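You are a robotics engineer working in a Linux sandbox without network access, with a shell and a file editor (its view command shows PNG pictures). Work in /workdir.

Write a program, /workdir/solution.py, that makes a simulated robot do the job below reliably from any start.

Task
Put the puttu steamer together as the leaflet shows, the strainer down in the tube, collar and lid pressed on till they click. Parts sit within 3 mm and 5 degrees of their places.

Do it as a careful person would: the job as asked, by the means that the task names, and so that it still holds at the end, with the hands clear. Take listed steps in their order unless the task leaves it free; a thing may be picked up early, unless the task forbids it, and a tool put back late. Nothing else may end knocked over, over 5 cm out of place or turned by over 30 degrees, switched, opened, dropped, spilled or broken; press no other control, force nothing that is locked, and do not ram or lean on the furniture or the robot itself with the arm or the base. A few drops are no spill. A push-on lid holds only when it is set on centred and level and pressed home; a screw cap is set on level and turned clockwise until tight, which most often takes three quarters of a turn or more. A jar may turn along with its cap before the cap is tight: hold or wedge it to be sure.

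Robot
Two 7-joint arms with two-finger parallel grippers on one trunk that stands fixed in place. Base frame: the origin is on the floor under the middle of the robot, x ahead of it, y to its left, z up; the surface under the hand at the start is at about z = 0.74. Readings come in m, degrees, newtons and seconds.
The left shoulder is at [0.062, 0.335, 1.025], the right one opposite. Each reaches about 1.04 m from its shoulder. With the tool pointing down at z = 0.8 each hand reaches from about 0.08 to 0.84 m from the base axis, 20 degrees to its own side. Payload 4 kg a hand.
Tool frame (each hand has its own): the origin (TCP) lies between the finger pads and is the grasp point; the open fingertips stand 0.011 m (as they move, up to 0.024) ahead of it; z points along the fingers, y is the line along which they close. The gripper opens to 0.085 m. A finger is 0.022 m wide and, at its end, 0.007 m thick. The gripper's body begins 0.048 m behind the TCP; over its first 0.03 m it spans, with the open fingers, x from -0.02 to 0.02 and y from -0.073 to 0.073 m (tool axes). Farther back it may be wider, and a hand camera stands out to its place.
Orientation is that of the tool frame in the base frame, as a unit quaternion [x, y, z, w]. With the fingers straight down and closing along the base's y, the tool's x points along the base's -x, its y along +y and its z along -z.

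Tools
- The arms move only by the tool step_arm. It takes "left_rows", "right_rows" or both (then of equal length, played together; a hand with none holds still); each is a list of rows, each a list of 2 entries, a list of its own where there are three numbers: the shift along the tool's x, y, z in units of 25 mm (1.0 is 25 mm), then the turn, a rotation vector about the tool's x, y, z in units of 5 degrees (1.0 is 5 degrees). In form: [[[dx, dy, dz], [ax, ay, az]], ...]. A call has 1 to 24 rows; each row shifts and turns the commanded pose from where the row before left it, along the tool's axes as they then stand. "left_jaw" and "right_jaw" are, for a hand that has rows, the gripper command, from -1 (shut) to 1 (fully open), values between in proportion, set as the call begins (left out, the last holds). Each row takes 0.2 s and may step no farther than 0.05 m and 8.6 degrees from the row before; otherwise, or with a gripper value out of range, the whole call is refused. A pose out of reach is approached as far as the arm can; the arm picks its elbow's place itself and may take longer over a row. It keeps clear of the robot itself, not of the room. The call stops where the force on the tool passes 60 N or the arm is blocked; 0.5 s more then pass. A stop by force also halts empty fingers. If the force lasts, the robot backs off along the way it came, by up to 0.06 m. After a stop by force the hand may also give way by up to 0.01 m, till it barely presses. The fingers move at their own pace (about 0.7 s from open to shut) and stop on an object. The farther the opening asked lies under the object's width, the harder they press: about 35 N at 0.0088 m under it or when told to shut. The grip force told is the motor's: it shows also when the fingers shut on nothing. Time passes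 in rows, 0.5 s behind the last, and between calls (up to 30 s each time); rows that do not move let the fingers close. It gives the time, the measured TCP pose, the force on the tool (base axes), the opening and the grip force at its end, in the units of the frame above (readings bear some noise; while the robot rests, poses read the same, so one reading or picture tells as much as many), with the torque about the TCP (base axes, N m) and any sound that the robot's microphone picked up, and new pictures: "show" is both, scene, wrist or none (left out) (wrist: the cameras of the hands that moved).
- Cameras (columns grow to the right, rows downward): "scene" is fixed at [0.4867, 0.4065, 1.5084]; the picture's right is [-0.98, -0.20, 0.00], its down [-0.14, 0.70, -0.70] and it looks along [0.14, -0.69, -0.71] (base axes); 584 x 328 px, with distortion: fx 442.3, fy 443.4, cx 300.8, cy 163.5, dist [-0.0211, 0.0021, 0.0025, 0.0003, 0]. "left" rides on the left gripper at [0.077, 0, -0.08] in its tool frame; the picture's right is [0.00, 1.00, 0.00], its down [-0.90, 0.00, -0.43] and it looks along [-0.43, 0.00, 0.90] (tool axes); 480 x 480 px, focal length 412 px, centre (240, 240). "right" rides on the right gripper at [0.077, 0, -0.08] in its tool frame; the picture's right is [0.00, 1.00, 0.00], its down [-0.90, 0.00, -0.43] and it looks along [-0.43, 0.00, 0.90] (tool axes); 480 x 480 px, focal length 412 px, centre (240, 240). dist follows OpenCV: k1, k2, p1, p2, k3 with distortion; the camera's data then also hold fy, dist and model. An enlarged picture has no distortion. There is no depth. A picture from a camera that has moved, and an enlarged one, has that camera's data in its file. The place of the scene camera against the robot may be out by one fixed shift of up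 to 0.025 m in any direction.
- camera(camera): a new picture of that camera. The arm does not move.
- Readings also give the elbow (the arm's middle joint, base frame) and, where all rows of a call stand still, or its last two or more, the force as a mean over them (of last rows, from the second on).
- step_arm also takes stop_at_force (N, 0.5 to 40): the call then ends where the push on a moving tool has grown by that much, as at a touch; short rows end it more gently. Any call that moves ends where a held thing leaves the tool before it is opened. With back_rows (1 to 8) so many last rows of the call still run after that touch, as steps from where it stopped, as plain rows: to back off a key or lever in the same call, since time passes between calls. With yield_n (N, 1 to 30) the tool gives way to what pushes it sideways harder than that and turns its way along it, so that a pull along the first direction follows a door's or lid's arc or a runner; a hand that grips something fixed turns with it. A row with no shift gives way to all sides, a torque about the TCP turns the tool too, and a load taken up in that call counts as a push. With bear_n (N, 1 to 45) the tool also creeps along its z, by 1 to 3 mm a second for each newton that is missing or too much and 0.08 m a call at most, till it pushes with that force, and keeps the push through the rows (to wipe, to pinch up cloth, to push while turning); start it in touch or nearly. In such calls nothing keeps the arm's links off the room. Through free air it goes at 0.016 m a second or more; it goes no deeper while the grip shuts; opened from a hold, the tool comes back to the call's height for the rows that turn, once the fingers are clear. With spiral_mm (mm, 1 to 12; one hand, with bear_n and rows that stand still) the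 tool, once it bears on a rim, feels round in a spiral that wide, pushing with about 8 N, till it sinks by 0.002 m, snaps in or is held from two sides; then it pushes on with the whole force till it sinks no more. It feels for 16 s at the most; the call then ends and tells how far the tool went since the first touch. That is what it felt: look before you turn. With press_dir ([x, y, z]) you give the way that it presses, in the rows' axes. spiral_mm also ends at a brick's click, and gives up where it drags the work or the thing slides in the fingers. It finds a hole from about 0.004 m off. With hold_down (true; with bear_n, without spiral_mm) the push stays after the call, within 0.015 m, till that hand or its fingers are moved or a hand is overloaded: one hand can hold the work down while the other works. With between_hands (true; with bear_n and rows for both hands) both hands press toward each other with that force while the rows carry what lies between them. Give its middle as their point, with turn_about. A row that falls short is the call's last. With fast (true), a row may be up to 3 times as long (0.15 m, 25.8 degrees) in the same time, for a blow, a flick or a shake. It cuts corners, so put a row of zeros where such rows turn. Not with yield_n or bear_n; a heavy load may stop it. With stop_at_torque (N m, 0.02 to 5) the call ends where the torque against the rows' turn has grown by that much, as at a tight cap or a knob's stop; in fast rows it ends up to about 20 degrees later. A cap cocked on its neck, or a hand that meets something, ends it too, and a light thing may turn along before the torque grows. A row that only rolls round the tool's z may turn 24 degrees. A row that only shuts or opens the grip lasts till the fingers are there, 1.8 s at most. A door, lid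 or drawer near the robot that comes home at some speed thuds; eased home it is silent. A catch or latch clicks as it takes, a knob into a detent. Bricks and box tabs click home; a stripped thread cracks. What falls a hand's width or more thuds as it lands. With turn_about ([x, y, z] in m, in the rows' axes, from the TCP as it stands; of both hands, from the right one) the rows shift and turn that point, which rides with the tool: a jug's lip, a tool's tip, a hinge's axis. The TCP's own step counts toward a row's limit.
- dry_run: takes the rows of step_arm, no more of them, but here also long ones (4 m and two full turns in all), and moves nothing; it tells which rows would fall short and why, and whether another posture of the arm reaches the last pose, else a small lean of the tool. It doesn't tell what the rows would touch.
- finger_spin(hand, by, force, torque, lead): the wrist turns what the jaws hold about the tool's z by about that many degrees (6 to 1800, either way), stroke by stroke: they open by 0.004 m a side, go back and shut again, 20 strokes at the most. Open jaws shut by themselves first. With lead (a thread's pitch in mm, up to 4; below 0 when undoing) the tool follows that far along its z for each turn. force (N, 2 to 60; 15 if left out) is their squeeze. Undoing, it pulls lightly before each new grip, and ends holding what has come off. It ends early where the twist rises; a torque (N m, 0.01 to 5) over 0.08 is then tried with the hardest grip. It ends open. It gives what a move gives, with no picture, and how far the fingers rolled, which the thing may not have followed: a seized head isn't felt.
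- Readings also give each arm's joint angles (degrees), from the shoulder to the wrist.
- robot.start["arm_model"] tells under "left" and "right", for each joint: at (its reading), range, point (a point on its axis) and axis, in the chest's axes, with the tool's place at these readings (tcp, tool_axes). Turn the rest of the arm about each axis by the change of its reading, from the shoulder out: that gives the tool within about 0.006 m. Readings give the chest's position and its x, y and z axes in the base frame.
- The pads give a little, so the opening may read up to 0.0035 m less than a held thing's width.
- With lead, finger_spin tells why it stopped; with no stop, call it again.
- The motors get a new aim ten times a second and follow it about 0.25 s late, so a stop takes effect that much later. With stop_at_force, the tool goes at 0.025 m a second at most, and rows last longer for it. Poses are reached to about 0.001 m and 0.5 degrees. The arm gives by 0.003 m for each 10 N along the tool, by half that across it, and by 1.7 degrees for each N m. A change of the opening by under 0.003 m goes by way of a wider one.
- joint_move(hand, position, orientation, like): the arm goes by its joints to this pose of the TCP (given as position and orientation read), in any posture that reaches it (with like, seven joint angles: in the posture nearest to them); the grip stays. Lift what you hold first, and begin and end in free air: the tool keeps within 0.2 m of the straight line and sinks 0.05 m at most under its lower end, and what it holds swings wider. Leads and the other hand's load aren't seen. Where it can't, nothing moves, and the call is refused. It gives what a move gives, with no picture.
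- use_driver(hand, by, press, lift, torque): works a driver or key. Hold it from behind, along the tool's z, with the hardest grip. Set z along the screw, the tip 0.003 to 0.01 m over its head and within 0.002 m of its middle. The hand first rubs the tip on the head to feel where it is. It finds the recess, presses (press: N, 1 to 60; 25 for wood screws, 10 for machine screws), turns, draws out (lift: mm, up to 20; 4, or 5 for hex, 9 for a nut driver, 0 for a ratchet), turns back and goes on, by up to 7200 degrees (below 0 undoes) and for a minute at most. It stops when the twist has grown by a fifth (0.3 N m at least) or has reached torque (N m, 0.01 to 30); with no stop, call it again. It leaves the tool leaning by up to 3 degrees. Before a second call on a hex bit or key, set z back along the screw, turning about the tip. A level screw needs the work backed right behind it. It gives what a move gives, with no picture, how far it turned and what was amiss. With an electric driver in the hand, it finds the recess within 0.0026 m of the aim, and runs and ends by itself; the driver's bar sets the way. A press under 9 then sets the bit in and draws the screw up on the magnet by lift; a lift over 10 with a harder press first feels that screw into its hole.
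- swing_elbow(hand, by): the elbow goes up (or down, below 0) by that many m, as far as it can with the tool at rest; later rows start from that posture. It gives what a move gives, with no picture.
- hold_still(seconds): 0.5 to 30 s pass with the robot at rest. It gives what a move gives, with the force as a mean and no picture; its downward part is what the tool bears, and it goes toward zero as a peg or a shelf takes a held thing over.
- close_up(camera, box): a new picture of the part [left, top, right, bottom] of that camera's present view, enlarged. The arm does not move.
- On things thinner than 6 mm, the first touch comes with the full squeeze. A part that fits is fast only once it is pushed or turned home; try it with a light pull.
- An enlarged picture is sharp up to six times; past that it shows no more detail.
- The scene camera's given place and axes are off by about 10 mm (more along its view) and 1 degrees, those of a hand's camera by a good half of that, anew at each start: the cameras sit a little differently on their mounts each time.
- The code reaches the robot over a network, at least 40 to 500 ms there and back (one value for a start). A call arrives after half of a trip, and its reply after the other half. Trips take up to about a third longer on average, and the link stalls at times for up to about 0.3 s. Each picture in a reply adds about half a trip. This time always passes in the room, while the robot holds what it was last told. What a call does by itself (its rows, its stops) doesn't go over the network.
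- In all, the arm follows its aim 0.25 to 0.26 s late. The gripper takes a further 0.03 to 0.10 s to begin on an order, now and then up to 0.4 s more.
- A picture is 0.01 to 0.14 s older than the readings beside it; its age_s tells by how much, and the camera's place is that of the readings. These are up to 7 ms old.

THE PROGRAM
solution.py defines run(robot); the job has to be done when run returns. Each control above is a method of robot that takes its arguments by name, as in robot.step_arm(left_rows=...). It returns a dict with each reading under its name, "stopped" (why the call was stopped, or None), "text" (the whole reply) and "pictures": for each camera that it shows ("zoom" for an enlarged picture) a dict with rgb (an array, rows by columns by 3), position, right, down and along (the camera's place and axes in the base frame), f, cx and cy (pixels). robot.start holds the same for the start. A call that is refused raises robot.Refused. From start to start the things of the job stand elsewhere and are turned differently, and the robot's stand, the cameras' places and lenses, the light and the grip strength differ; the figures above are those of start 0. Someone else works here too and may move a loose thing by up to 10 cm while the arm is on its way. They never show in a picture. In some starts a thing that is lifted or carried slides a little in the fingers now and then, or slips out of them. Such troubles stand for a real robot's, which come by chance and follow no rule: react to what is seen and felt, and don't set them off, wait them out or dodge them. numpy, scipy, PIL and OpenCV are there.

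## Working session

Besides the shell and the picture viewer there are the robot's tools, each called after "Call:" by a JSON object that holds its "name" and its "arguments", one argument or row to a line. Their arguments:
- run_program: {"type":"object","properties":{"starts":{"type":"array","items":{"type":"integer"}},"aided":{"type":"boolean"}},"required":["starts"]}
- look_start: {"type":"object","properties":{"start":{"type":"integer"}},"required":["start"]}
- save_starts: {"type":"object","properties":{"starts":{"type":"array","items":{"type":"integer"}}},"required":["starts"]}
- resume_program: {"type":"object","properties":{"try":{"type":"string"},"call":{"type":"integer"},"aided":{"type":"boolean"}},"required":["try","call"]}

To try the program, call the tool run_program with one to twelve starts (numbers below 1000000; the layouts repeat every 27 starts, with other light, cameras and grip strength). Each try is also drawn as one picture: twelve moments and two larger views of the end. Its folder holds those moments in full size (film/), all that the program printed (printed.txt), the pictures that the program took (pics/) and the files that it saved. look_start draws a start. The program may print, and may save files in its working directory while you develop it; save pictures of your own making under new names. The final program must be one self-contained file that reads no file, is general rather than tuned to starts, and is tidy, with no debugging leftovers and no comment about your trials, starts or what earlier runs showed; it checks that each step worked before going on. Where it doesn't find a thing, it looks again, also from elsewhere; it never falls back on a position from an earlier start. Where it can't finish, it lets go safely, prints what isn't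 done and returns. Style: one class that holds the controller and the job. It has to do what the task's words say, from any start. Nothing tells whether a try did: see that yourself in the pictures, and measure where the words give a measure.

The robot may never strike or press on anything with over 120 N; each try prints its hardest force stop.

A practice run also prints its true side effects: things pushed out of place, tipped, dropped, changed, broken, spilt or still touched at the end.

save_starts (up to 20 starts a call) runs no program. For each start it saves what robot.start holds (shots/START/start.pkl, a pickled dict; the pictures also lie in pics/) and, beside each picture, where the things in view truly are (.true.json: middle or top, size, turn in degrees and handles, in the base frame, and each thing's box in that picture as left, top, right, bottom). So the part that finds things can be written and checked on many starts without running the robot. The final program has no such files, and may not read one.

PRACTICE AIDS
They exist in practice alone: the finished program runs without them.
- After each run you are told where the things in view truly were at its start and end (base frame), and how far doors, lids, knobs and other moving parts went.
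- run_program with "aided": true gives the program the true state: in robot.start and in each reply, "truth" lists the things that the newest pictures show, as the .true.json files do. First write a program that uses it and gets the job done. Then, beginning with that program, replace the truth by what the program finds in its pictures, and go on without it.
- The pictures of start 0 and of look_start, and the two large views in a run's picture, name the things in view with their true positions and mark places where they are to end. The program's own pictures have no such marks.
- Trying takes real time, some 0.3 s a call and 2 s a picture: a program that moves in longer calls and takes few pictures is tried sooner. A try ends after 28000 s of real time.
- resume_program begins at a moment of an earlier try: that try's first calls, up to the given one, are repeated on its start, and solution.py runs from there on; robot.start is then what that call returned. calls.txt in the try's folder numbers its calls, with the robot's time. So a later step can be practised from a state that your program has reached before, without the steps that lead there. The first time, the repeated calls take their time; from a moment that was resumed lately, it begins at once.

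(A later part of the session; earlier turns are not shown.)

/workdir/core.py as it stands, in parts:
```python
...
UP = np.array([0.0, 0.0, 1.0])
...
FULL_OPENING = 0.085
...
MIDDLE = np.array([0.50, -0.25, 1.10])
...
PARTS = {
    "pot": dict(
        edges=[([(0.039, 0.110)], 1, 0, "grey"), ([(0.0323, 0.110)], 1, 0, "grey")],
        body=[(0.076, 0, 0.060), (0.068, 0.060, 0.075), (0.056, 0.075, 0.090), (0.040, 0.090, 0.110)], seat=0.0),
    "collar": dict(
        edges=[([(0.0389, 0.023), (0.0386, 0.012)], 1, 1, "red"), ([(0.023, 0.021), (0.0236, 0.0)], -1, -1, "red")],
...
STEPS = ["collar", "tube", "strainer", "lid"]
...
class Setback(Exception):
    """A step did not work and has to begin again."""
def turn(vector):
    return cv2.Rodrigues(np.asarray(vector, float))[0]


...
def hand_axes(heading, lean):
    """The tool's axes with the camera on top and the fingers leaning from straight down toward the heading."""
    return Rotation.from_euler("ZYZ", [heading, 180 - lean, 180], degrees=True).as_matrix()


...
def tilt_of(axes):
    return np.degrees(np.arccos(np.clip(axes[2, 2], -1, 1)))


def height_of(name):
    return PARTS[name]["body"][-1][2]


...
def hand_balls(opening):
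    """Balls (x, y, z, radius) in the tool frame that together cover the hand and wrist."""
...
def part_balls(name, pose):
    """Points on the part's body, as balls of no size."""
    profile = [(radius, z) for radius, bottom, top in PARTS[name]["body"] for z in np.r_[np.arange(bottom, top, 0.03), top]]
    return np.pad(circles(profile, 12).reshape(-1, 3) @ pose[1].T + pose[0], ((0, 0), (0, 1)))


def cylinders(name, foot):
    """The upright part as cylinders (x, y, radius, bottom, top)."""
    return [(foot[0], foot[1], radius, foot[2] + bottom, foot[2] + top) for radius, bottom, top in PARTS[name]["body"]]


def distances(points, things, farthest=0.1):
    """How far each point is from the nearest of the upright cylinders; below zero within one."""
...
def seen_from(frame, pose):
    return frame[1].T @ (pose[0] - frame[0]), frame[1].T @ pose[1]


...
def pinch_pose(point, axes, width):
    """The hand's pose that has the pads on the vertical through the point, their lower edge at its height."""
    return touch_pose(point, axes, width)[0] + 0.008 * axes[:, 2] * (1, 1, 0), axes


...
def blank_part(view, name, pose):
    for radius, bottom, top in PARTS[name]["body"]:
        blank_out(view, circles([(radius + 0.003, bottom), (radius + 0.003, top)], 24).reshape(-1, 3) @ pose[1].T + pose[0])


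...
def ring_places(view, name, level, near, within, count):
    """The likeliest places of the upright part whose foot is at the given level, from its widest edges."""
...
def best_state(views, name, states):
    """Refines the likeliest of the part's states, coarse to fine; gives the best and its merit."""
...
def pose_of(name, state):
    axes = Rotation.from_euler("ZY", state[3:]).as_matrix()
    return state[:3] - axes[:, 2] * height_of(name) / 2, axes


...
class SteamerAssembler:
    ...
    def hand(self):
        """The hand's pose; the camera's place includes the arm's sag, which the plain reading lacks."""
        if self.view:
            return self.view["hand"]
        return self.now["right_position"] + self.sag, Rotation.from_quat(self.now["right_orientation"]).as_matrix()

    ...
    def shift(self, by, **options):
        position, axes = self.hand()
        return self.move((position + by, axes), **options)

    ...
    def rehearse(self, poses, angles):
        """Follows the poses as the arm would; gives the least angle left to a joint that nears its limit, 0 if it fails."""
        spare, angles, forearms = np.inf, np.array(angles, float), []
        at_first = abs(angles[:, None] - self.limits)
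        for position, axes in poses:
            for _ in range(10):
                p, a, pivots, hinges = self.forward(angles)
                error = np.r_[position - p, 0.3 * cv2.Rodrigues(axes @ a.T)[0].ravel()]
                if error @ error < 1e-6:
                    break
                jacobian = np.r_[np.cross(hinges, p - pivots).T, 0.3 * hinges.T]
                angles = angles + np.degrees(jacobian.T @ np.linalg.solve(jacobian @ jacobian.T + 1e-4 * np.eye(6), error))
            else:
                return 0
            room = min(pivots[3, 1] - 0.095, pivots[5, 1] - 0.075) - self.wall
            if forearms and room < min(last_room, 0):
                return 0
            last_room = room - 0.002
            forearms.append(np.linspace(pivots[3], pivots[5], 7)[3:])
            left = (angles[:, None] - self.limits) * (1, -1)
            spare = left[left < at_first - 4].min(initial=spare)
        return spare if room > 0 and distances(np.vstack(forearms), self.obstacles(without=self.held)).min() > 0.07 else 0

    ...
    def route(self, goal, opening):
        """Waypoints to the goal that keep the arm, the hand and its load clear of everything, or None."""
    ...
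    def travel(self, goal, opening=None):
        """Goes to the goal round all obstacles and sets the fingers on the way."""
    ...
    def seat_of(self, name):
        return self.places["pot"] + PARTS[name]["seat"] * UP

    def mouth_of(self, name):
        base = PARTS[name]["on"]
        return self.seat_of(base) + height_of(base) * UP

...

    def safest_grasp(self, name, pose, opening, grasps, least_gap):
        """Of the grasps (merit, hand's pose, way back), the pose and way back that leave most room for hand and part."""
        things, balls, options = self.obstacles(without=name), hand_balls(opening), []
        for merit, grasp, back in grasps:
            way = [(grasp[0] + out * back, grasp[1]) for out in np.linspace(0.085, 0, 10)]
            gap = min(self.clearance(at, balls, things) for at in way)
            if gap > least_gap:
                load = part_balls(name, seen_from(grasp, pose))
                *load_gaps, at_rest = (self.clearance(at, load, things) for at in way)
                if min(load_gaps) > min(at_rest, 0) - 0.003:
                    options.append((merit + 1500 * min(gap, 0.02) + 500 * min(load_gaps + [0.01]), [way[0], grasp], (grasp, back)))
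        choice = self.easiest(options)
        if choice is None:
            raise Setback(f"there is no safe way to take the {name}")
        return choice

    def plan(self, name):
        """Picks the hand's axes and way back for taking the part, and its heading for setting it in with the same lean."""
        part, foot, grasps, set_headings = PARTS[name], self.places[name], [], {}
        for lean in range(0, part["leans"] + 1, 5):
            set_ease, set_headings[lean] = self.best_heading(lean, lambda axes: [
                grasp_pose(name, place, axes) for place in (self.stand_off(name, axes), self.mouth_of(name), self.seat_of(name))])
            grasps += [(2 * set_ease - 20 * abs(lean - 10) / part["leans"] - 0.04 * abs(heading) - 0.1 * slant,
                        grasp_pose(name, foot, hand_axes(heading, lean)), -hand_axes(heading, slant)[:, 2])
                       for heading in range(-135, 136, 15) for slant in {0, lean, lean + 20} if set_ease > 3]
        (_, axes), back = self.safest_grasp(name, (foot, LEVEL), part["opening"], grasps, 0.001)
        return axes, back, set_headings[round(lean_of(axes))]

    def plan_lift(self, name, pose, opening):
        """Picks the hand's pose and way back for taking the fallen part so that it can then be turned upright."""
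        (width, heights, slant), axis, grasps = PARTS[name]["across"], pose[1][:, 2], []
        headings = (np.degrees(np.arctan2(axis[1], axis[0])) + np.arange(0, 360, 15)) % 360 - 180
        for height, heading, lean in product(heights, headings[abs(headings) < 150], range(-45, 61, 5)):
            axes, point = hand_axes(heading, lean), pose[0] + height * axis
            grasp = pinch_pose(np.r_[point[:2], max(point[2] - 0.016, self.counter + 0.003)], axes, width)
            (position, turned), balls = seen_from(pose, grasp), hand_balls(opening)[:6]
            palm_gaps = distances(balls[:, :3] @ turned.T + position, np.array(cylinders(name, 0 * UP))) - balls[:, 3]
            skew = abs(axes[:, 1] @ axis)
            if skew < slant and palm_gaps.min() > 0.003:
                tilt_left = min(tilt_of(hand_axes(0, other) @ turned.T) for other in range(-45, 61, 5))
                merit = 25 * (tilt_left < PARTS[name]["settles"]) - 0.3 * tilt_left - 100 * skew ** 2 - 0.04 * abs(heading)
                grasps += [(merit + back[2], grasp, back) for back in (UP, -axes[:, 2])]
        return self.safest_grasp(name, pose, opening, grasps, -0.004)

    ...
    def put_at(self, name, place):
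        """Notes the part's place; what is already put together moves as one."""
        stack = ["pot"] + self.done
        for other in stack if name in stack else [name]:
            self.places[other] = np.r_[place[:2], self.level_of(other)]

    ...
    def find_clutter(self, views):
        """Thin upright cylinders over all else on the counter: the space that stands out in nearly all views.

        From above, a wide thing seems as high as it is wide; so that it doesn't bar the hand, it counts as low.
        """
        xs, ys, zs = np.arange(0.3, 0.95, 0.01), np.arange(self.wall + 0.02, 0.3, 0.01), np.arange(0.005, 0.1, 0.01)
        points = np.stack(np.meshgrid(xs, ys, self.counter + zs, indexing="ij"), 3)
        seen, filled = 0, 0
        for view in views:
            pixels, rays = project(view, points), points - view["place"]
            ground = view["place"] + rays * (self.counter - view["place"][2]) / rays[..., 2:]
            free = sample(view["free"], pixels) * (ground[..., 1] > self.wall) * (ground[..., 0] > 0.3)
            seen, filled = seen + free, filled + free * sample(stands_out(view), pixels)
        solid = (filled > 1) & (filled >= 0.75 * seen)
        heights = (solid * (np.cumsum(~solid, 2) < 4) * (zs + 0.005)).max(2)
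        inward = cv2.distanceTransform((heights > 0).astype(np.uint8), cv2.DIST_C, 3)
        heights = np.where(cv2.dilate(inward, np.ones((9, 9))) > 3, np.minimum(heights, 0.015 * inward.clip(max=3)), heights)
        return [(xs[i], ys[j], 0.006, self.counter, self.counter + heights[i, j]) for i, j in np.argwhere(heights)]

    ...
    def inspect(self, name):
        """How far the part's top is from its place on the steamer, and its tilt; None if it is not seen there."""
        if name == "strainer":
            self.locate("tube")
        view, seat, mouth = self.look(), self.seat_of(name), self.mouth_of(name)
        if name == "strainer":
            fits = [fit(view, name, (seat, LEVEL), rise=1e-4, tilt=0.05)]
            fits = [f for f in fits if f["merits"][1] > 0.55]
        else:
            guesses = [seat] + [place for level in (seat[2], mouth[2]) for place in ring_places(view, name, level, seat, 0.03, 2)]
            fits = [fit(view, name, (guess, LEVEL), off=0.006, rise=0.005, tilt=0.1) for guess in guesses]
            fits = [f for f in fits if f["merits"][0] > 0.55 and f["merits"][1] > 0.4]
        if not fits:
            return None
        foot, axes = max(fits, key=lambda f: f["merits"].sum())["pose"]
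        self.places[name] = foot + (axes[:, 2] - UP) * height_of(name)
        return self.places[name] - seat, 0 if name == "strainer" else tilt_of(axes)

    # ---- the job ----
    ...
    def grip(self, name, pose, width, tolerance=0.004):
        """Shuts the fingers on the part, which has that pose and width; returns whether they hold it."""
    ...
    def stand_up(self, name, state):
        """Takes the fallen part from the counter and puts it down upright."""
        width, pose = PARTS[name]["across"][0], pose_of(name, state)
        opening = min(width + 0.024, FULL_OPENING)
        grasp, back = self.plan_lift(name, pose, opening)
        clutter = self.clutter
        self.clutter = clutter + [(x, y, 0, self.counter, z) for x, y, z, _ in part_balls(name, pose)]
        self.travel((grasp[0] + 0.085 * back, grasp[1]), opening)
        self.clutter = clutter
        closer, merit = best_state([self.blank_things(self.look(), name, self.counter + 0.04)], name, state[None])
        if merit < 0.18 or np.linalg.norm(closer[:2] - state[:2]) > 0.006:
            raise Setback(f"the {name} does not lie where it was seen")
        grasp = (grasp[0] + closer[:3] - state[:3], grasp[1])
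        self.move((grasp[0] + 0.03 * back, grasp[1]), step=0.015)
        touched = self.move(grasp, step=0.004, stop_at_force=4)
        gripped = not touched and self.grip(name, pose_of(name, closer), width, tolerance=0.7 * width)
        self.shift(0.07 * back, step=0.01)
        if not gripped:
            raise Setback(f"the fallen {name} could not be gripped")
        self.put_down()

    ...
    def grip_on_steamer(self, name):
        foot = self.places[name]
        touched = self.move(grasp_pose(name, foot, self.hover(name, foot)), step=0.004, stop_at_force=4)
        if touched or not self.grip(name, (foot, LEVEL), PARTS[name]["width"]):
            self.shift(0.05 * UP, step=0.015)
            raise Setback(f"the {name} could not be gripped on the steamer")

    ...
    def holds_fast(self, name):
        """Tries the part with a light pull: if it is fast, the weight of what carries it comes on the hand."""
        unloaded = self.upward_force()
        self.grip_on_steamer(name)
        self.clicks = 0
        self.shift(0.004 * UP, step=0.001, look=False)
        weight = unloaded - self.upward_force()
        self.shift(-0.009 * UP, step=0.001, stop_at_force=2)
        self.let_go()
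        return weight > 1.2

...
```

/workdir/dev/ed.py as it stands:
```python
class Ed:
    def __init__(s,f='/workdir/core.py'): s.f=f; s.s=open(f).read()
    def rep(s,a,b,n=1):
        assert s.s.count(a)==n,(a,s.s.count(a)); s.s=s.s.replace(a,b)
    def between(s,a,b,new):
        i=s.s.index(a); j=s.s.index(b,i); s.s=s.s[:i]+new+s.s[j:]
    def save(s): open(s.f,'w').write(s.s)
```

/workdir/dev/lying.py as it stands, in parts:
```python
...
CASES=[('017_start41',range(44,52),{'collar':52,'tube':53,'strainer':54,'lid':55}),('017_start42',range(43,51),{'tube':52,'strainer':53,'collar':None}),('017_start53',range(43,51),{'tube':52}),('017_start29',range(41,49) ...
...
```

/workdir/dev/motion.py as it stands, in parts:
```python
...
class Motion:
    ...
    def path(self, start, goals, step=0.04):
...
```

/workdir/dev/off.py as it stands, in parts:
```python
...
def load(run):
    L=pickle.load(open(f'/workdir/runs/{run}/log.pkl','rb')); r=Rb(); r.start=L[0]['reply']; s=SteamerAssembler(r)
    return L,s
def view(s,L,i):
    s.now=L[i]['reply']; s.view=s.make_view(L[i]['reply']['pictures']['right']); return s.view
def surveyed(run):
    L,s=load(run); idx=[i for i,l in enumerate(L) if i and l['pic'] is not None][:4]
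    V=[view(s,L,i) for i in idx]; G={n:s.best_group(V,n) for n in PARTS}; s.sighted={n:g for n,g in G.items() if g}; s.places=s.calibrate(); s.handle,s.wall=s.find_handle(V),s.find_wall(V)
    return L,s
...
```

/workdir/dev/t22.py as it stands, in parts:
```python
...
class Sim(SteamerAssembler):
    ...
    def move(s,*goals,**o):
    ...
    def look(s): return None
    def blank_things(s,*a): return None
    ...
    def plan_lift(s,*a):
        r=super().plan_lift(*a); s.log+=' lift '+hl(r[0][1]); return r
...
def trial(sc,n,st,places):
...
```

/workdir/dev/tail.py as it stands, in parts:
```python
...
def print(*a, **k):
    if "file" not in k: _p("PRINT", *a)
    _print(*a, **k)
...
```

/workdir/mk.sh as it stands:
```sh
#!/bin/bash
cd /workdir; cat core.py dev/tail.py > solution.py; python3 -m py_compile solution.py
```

View /workdir/dev/v.png

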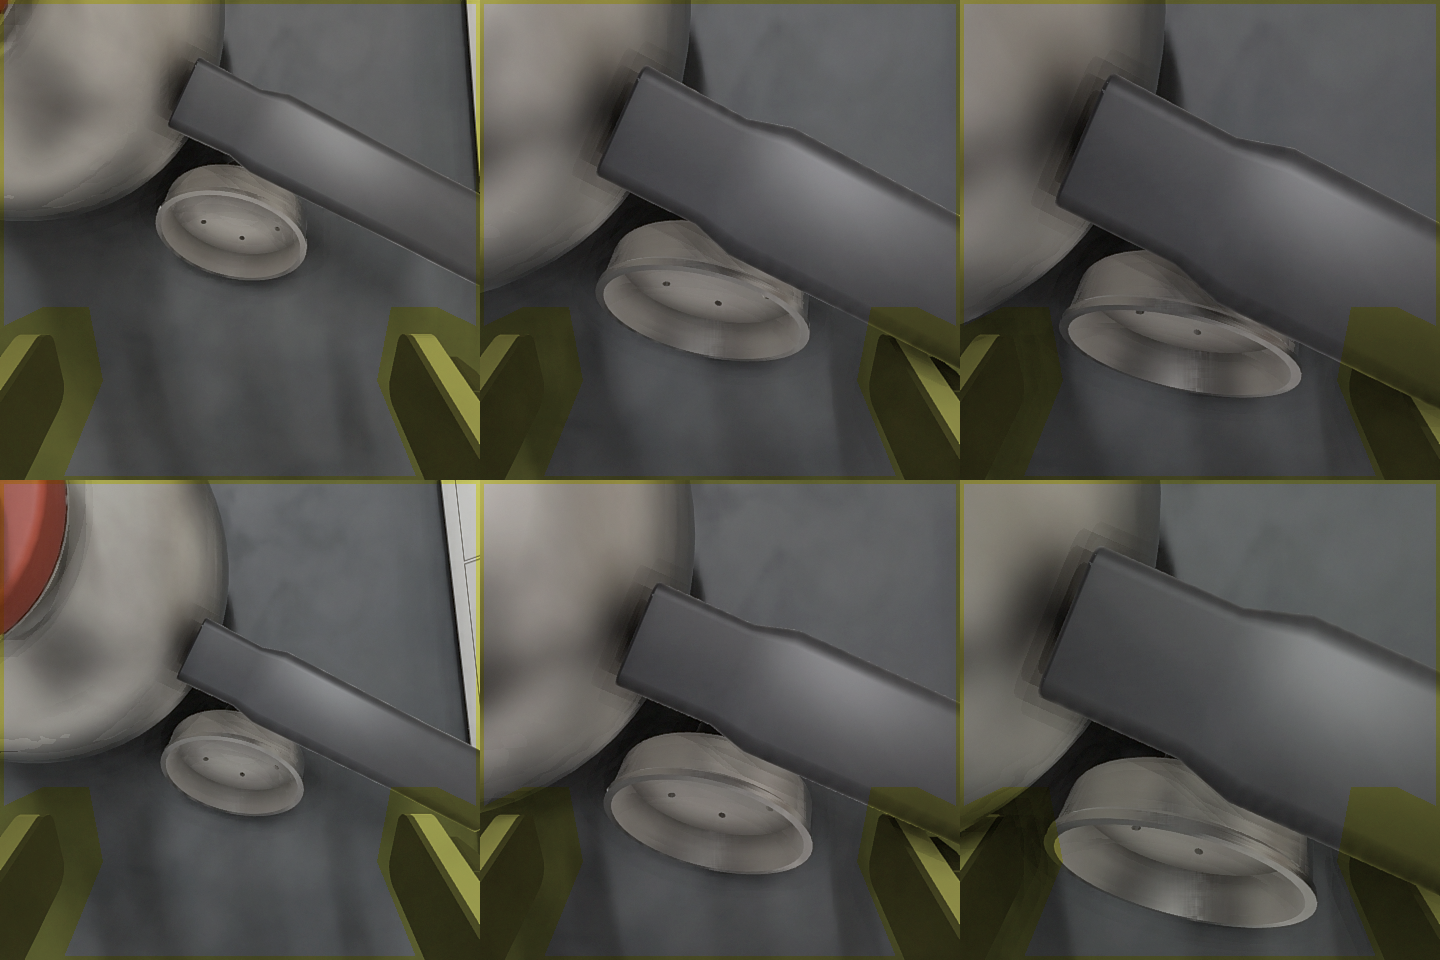

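```bash
cd /workdir && cat > /tmp/e1.py <<'EOF'
import sys; sys.path.insert(0,'/workdir/dev')
from ed import Ed
e=Ed()
# one least gap for all; clutter thinner instead
e.rep("def safest_grasp(self, name, pose, opening, grasps, least_gap):","def safest_grasp(self, name, pose, opening, grasps):")
e.rep("            if gap > least_gap:\n","            if gap > 0.001:\n")
e.rep('part["opening"], grasps, 0.001)','part["opening"], grasps)')
e.rep("opening, grasps, -0.004)","opening, grasps)")
e.rep("(xs[i], ys[j], 0.006, self.counter, self.counter + heights[i, j])","(xs[i], ys[j], 0.001, self.counter, self.counter + heights[i, j] - 0.004)")
e.between('''            grasp = pinch_pose(np.r_[point[:2], max(point[2] - 0.016''','''        return self.safest_grasp(name, pose, opening, grasps)
''','''            grasp = pinch_pose(np.r_[point[:2], max(point[2] - 0.011, self.counter + 0.003)], axes, width)
            (position, turned), balls = seen_from(pose, grasp), hand_balls(opening)[:6]
            palm_gaps = distances(balls[:, :3] @ turned.T + position, np.array(cylinders(name, 0 * UP))) - balls[:, 3]
            skew = abs(axes[:, 1] @ axis)
            if skew < slant and palm_gaps.min() > 0.003:
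                tilt_left = min(tilt_of(hand_axes(0, other) @ turned.T) for other in range(-45, 61, 5))
                merit = 25 * (tilt_left < PARTS[name]["settles"]) - 0.3 * tilt_left - 100 * skew ** 2 - 0.04 * abs(heading)
                for roll in (0, -0.35, 0.35):
                    rolled = point + turn(roll * axis) @ (grasp[0] - point), turn(roll * axis) @ axes
                    grasps += [(merit + back[2] - 30 * abs(roll), rolled, back) for back in (UP, -rolled[1][:, 2])]
''')
e.between('''        width, pose = PARTS[name]["across"][0], pose_of(name, state)
''','''        gripped = not touched and self.grip(name, pose_of(name, closer)''','''        width, clutter = PARTS[name]["across"][0], self.clutter
        opening = min(width + 0.024, FULL_OPENING)
        for _ in range(3):
            grasp, back = self.plan_lift(name, pose_of(name, state), opening)
            self.clutter = clutter + [(x, y, 0, self.counter, z) for x, y, z, _ in part_balls(name, pose_of(name, state))]
            self.travel((grasp[0] + 0.085 * back, grasp[1]), opening)
            self.clutter = clutter
            closer, merit = best_state([self.blank_things(self.look(), name, self.counter + 0.04)], name, state[None])
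            off, state = closer[:3] - state[:3], closer
            if merit < 0.18 or np.linalg.norm(off) < 0.006:
                break
        if merit < 0.18:
            raise Setback(f"the {name} does not lie where it was seen")
        touched = self.move(*[(grasp[0] + off + out * back, grasp[1]) for out in (0.06, 0)], step=0.005, stop_at_force=3)
''')
e.rep("self.grip(name, pose_of(name, closer), width","self.grip(name, pose_of(name, state), width")
# wrist away from the trunk
e.rep('''            room = min(pivots[3, 1] - 0.095, pivots[5, 1] - 0.075) - self.wall
''','''            room = min(pivots[3, 1] - self.wall - 0.095, pivots[5, 1] - self.wall - 0.075, np.hypot(*pivots[5, :2]) - 0.16)
''')
# inspect: a sunk, level part tells where the steamer is
e.rep('''for level in (seat[2], mouth[2]) for place in ring_places(view, name, level, seat, 0.03, 2)]''','''for level, within in ((seat[2], 0.12), (mouth[2], 0.03))
                                for place in ring_places(view, name, level, seat, within, 2)]''')
e.rep('''        return self.places[name] - seat, 0 if name == "strainer" else tilt_of(axes)
''','''        if name != "strainer" and foot[2] < seat[2] + 0.005 and tilt_of(axes) < 4:
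            self.put_at("pot", foot)
        return self.places[name] - self.seat_of(name), 0 if name == "strainer" else tilt_of(axes)
''')
e.rep('''        self.grip_on_steamer(name)
        self.shift((self.mouth_of(name)[2] + 0.02 - self.places[name][2]) * UP, step=0.005)
''','''        if not (clicks and self.holds_fast(name)):
            self.grip_on_steamer(name)
            self.shift((self.mouth_of(name)[2] + 0.02 - self.places[name][2]) * UP, step=0.005)
''')
e.save()
EOF
python3 /tmp/e1.py; cd dev; cat > t30.py <<'EOF'
from t22 import *
import t27
CASES2=[('021_start21',range(96,105)),('021_start26',range(156,165))]+[(r,i) for r,i in t27.ALL if r.startswith('020')]+[(r,i) for r,i,_ in CASES]
for run,idx in CASES2[int(sys.argv[1])::2]:
    f=f'/tmp/scene2_{run}.pkl'
    if not os.path.exists(f):
        L,s=surveyed(run); T=L[list(idx)[-1]]['truth']; V=[view(s,L,i) for i in idx if L[i]['pic'] is not None]; out={}
        for n in STEPS:
            t=T[n]; c=np.array(t['centre'])
            if t['tilt']<5 and c[2]>.7: s.places[n]=c-UP*height_of(n)/2
            else: s.places.pop(n,None)
        V=[s.blank_things(v,None,s.counter) for v in V]
        for n in STEPS:
            t=T[n]
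            if t['tilt']>5 and t['centre'][0]<0.85:
                st=np.array([[*t['centre'],np.radians(k),np.radians(min(PARTS[n]['rests'],key=lambda r:abs(r[0]-t['tilt']))[0])] for k in range(0,360,6)])
                out[n]=best_state(V,n,st)[0]
        for n,st in out.items():
            for v in V: blank_part(v,n,pose_of(n,st))
        pickle.dump((L[0]['reply'],s.places,s.handle,s.wall,s.find_clutter(V),out),open(f,'wb'))
    sc=pickle.load(open(f,'rb'))
    for n,st in sc[5].items(): print(run[2:],*trial(sc,n,st,sc[1]),flush=True)
EOF
export OMP_NUM_THREADS=1; (timeout 560 python3 t30.py 0 > /tmp/a0.txt 2>&1 &); timeout 560 python3 t30.py 1 > /tmp/a1.txt 2>&1; sleep 10; cat /tmp/a0.txt /tmp/a1.txt | cut -c1-260
```

```text
1_start21 False tube [ 0.38 -0.46] yaw343 t90 !there is no safe way to take the tube 3s
0_start14 True tube [0.64 0.  ] yaw201 t90 lift h21 l60 land h0 l-30 t0 @[ 0.41 -0.05] jo 6s
0_start14 True strainer [0.53 0.06] yaw100 t99 lift h100 l-35 land h0 l60 t4 @[0.48 0.05] jo 10s
0_start16 True tube [ 0.49 -0.1 ] yaw193 t90 lift h13 l45 land h-45 l-45 t0 @[ 0.41 -0.05] jo 7s
0_start16 True strainer [ 0.6  -0.02] yaw20 t99 lift h20 l-10 land h-30 l90 t1 @[0.39 0.01] jo 6s
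0_start16 True lid [ 0.4  -0.32] yaw21 t133 lift h6 l-25 land h-15 l60 t50 @[0.38 0.06] jo 13s
0_start19 True tube [ 0.67 -0.14] yaw357 t90 lift h-3 l5 none land-LYING h-15 l5 t90 @[ 0.46 -0.07] jo => yaw345 lift h-15 l-30 land h-15 l60 t0 @[0.39 0.05] jo 11s
0_start19 True strainer [ 0.59 -0.16] yaw351 t99 lift h-6 l34 none land-LYING h0 l30 t104 @[0.36 0.05] jo => yaw360 lift h-0 l-35 land h-15 l60 t4 @[0.38 0.05] jo 25s
0_start19 True lid [ 0.55 -0.34] yaw35 t133 lift h35 l15 none land-LYING h90 l15 t133 @[ 0.4  -0.06] jo => yaw90 lift h90 l-45 land h-15 l60 t28 @[0.38 0.05] jo 34s
7_start41 True collar [ 0.62 -0.3 ] yaw0 t180 lift h-15 l60 land h0 l-45 t75 @[ 0.41 -0.25] [NOROUTE to [ 0.5  -0.25  1.1 ] h0 l15 from [ 0.41 -0.25  0.86] h0 l-45 q[  32.   60.   46.   79.  151. -103. -159.] {-15: 72, -5: 180, 0: 114, -25: 36, -30: 36, -10: 2
7_start41 True tube [0.62 0.01] yaw191 t90 lift h11 l50 land h-45 l-40 t0 @[ 0.41 -0.2 ] jo 4s
7_start41 True strainer [ 0.47 -0.17] yaw227 t99 lift h50 l51 land h0 l-45 t4 @[ 0.42 -0.25] jo 4s
7_start41 True lid [ 0.62 -0.38] yaw308 t133 lift h-52 l0 none land-LYING h0 l0 t133 @[ 0.39 -0.1 ] jo => yaw360 lift h-0 l-40 land h0 l60 t33 @[0.43 0.05] jo 12s
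7_start53 True tube [0.55 0.03] yaw157 t90 lift h-23 l55 land h0 l-35 t0 @[ 0.41 -0.35] jo 4s
5_start9 True lid [ 0.54 -0.45] yaw109 t133 lift h94 l-40 land h-15 l60 t35 @[0.38 0.06] jo 5s
1_start26 False lid [ 0.64 -0.29] yaw64 t133 !there is no safe way to take the lid 11s
0_start15 True tube [0.67 0.02] yaw331 t90 lift h-29 l-30 land h-15 l60 t0 @[0.39 0.06] jo 9s
0_start15 True strainer [ 0.4  -0.23] yaw295 t99 lift h-65 l-40 land h-15 l60 t1 @[0.38 0.06] jo 6s
0_start15 False lid [ 0.45 -0.4 ] yaw0 t180 lift h30 l-45 none land-LYING h30 l0 t135 @[ 0.39 -0.35] jo => yaw30 lift h0 l-45 none land-LYING h30 l0 t135 @[ 0.39 -0.35] jo => yaw30 lift h0 l-45 none land-LYING h30 l0 t135 @[ 0.39 -0.35] jo => yaw30 47s
0_start17 True tube [0.57 0.02] yaw181 t90 lift h1 l60 land h-15 l-30 t0 @[ 0.41 -0.  ] jo 6s
0_start17 True strainer [ 0.29 -0.17] yaw189 t99 lift h9 l-5 none land-LYING h0 l-5 t99 @[0.42 0.  ] jo => yaw180 lift h0 l55 land h-30 l-45 t1 @[0.41 0.05] jo 12s
0_start17 True lid [ 0.54 -0.26] yaw98 t133 lift h83 l20 none land-LYING h60 l20 t133 @[ 0.4  -0.06] jo => yaw75 lift h75 l-45 land h-15 l60 t28 @[0.38 0.06] jo 29s
0_start20 True tube [0.59 0.08] yaw144 t90 lift h-36 l55 land h15 l-35 t0 @[ 0.41 -0.25] jo 5s
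0_start20 True strainer [0.51 0.12] yaw258 t99 lift h78 l55 land h-15 l-45 t1 @[ 0.41 -0.25] jo 4s
0_start20 False lid [ 0.75 -0.34] yaw219 t133 lift h-155 l-47 land h0 l60 t28 @[0.43 0.05] [NOROUTE to [ 0.5  -0.25  1.1 ] h0 l15 from [0.43 0.05 0.84] h0 l60 q[ 115.   70.   63.  118. -140.   -4.   55.] {-20: 180, 0: 120, -15: 52, -5: 12, -10: 24, -25: 44, -3
7_start42 True tube [0.64 0.02] yaw179 t90 lift h-1 l5 none land-LYING h-15 l5 t90 @[0.38 0.01] jo => yaw165 lift h-15 l45 land h-45 l-45 t0 @[0.41 0.05] jo 6s
7_start42 True strainer [0.41 0.04] yaw90 t99 lift h90 l-40 land h-15 l60 t1 @[0.38 0.06] jo 4s
7_start29 True lid [ 0.64 -0.5 ] yaw39 t133 lift h84 l-44 land h0 l60 t46 @[0.43 0.05] jo 4s
5_start11 True strainer [0.64 0.06] yaw79 t99 lift h79 l15 none land-LYING h105 l15 t99 @[ 0.41 -0.03] jo => yaw105 lift h-75 l60 land h0 l-40 t1 @[ 0.41 -0.35] jo 14s
```

```bash
cd /workdir && cat > /tmp/e1.py <<'EOF'
import sys; sys.path.insert(0,'/workdir/dev')
from ed import Ed
e=Ed()
e.between('''        for _ in range(2):
            for heading in (0, 40, -40):''','''                if waypoints:
''','''        position, axes = self.hand()
        for _ in range(2):
            for goal in [(MIDDLE, hand_axes(heading, 15)) for heading in (0, 40, -40)] + [(np.r_[position[:2], MIDDLE[2]], axes)]:
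                waypoints = self.route(goal, self.now["right_width"])
''')
e.save()
EOF
python3 /tmp/e1.py; ./mk.sh
```

```text
(no output)
```

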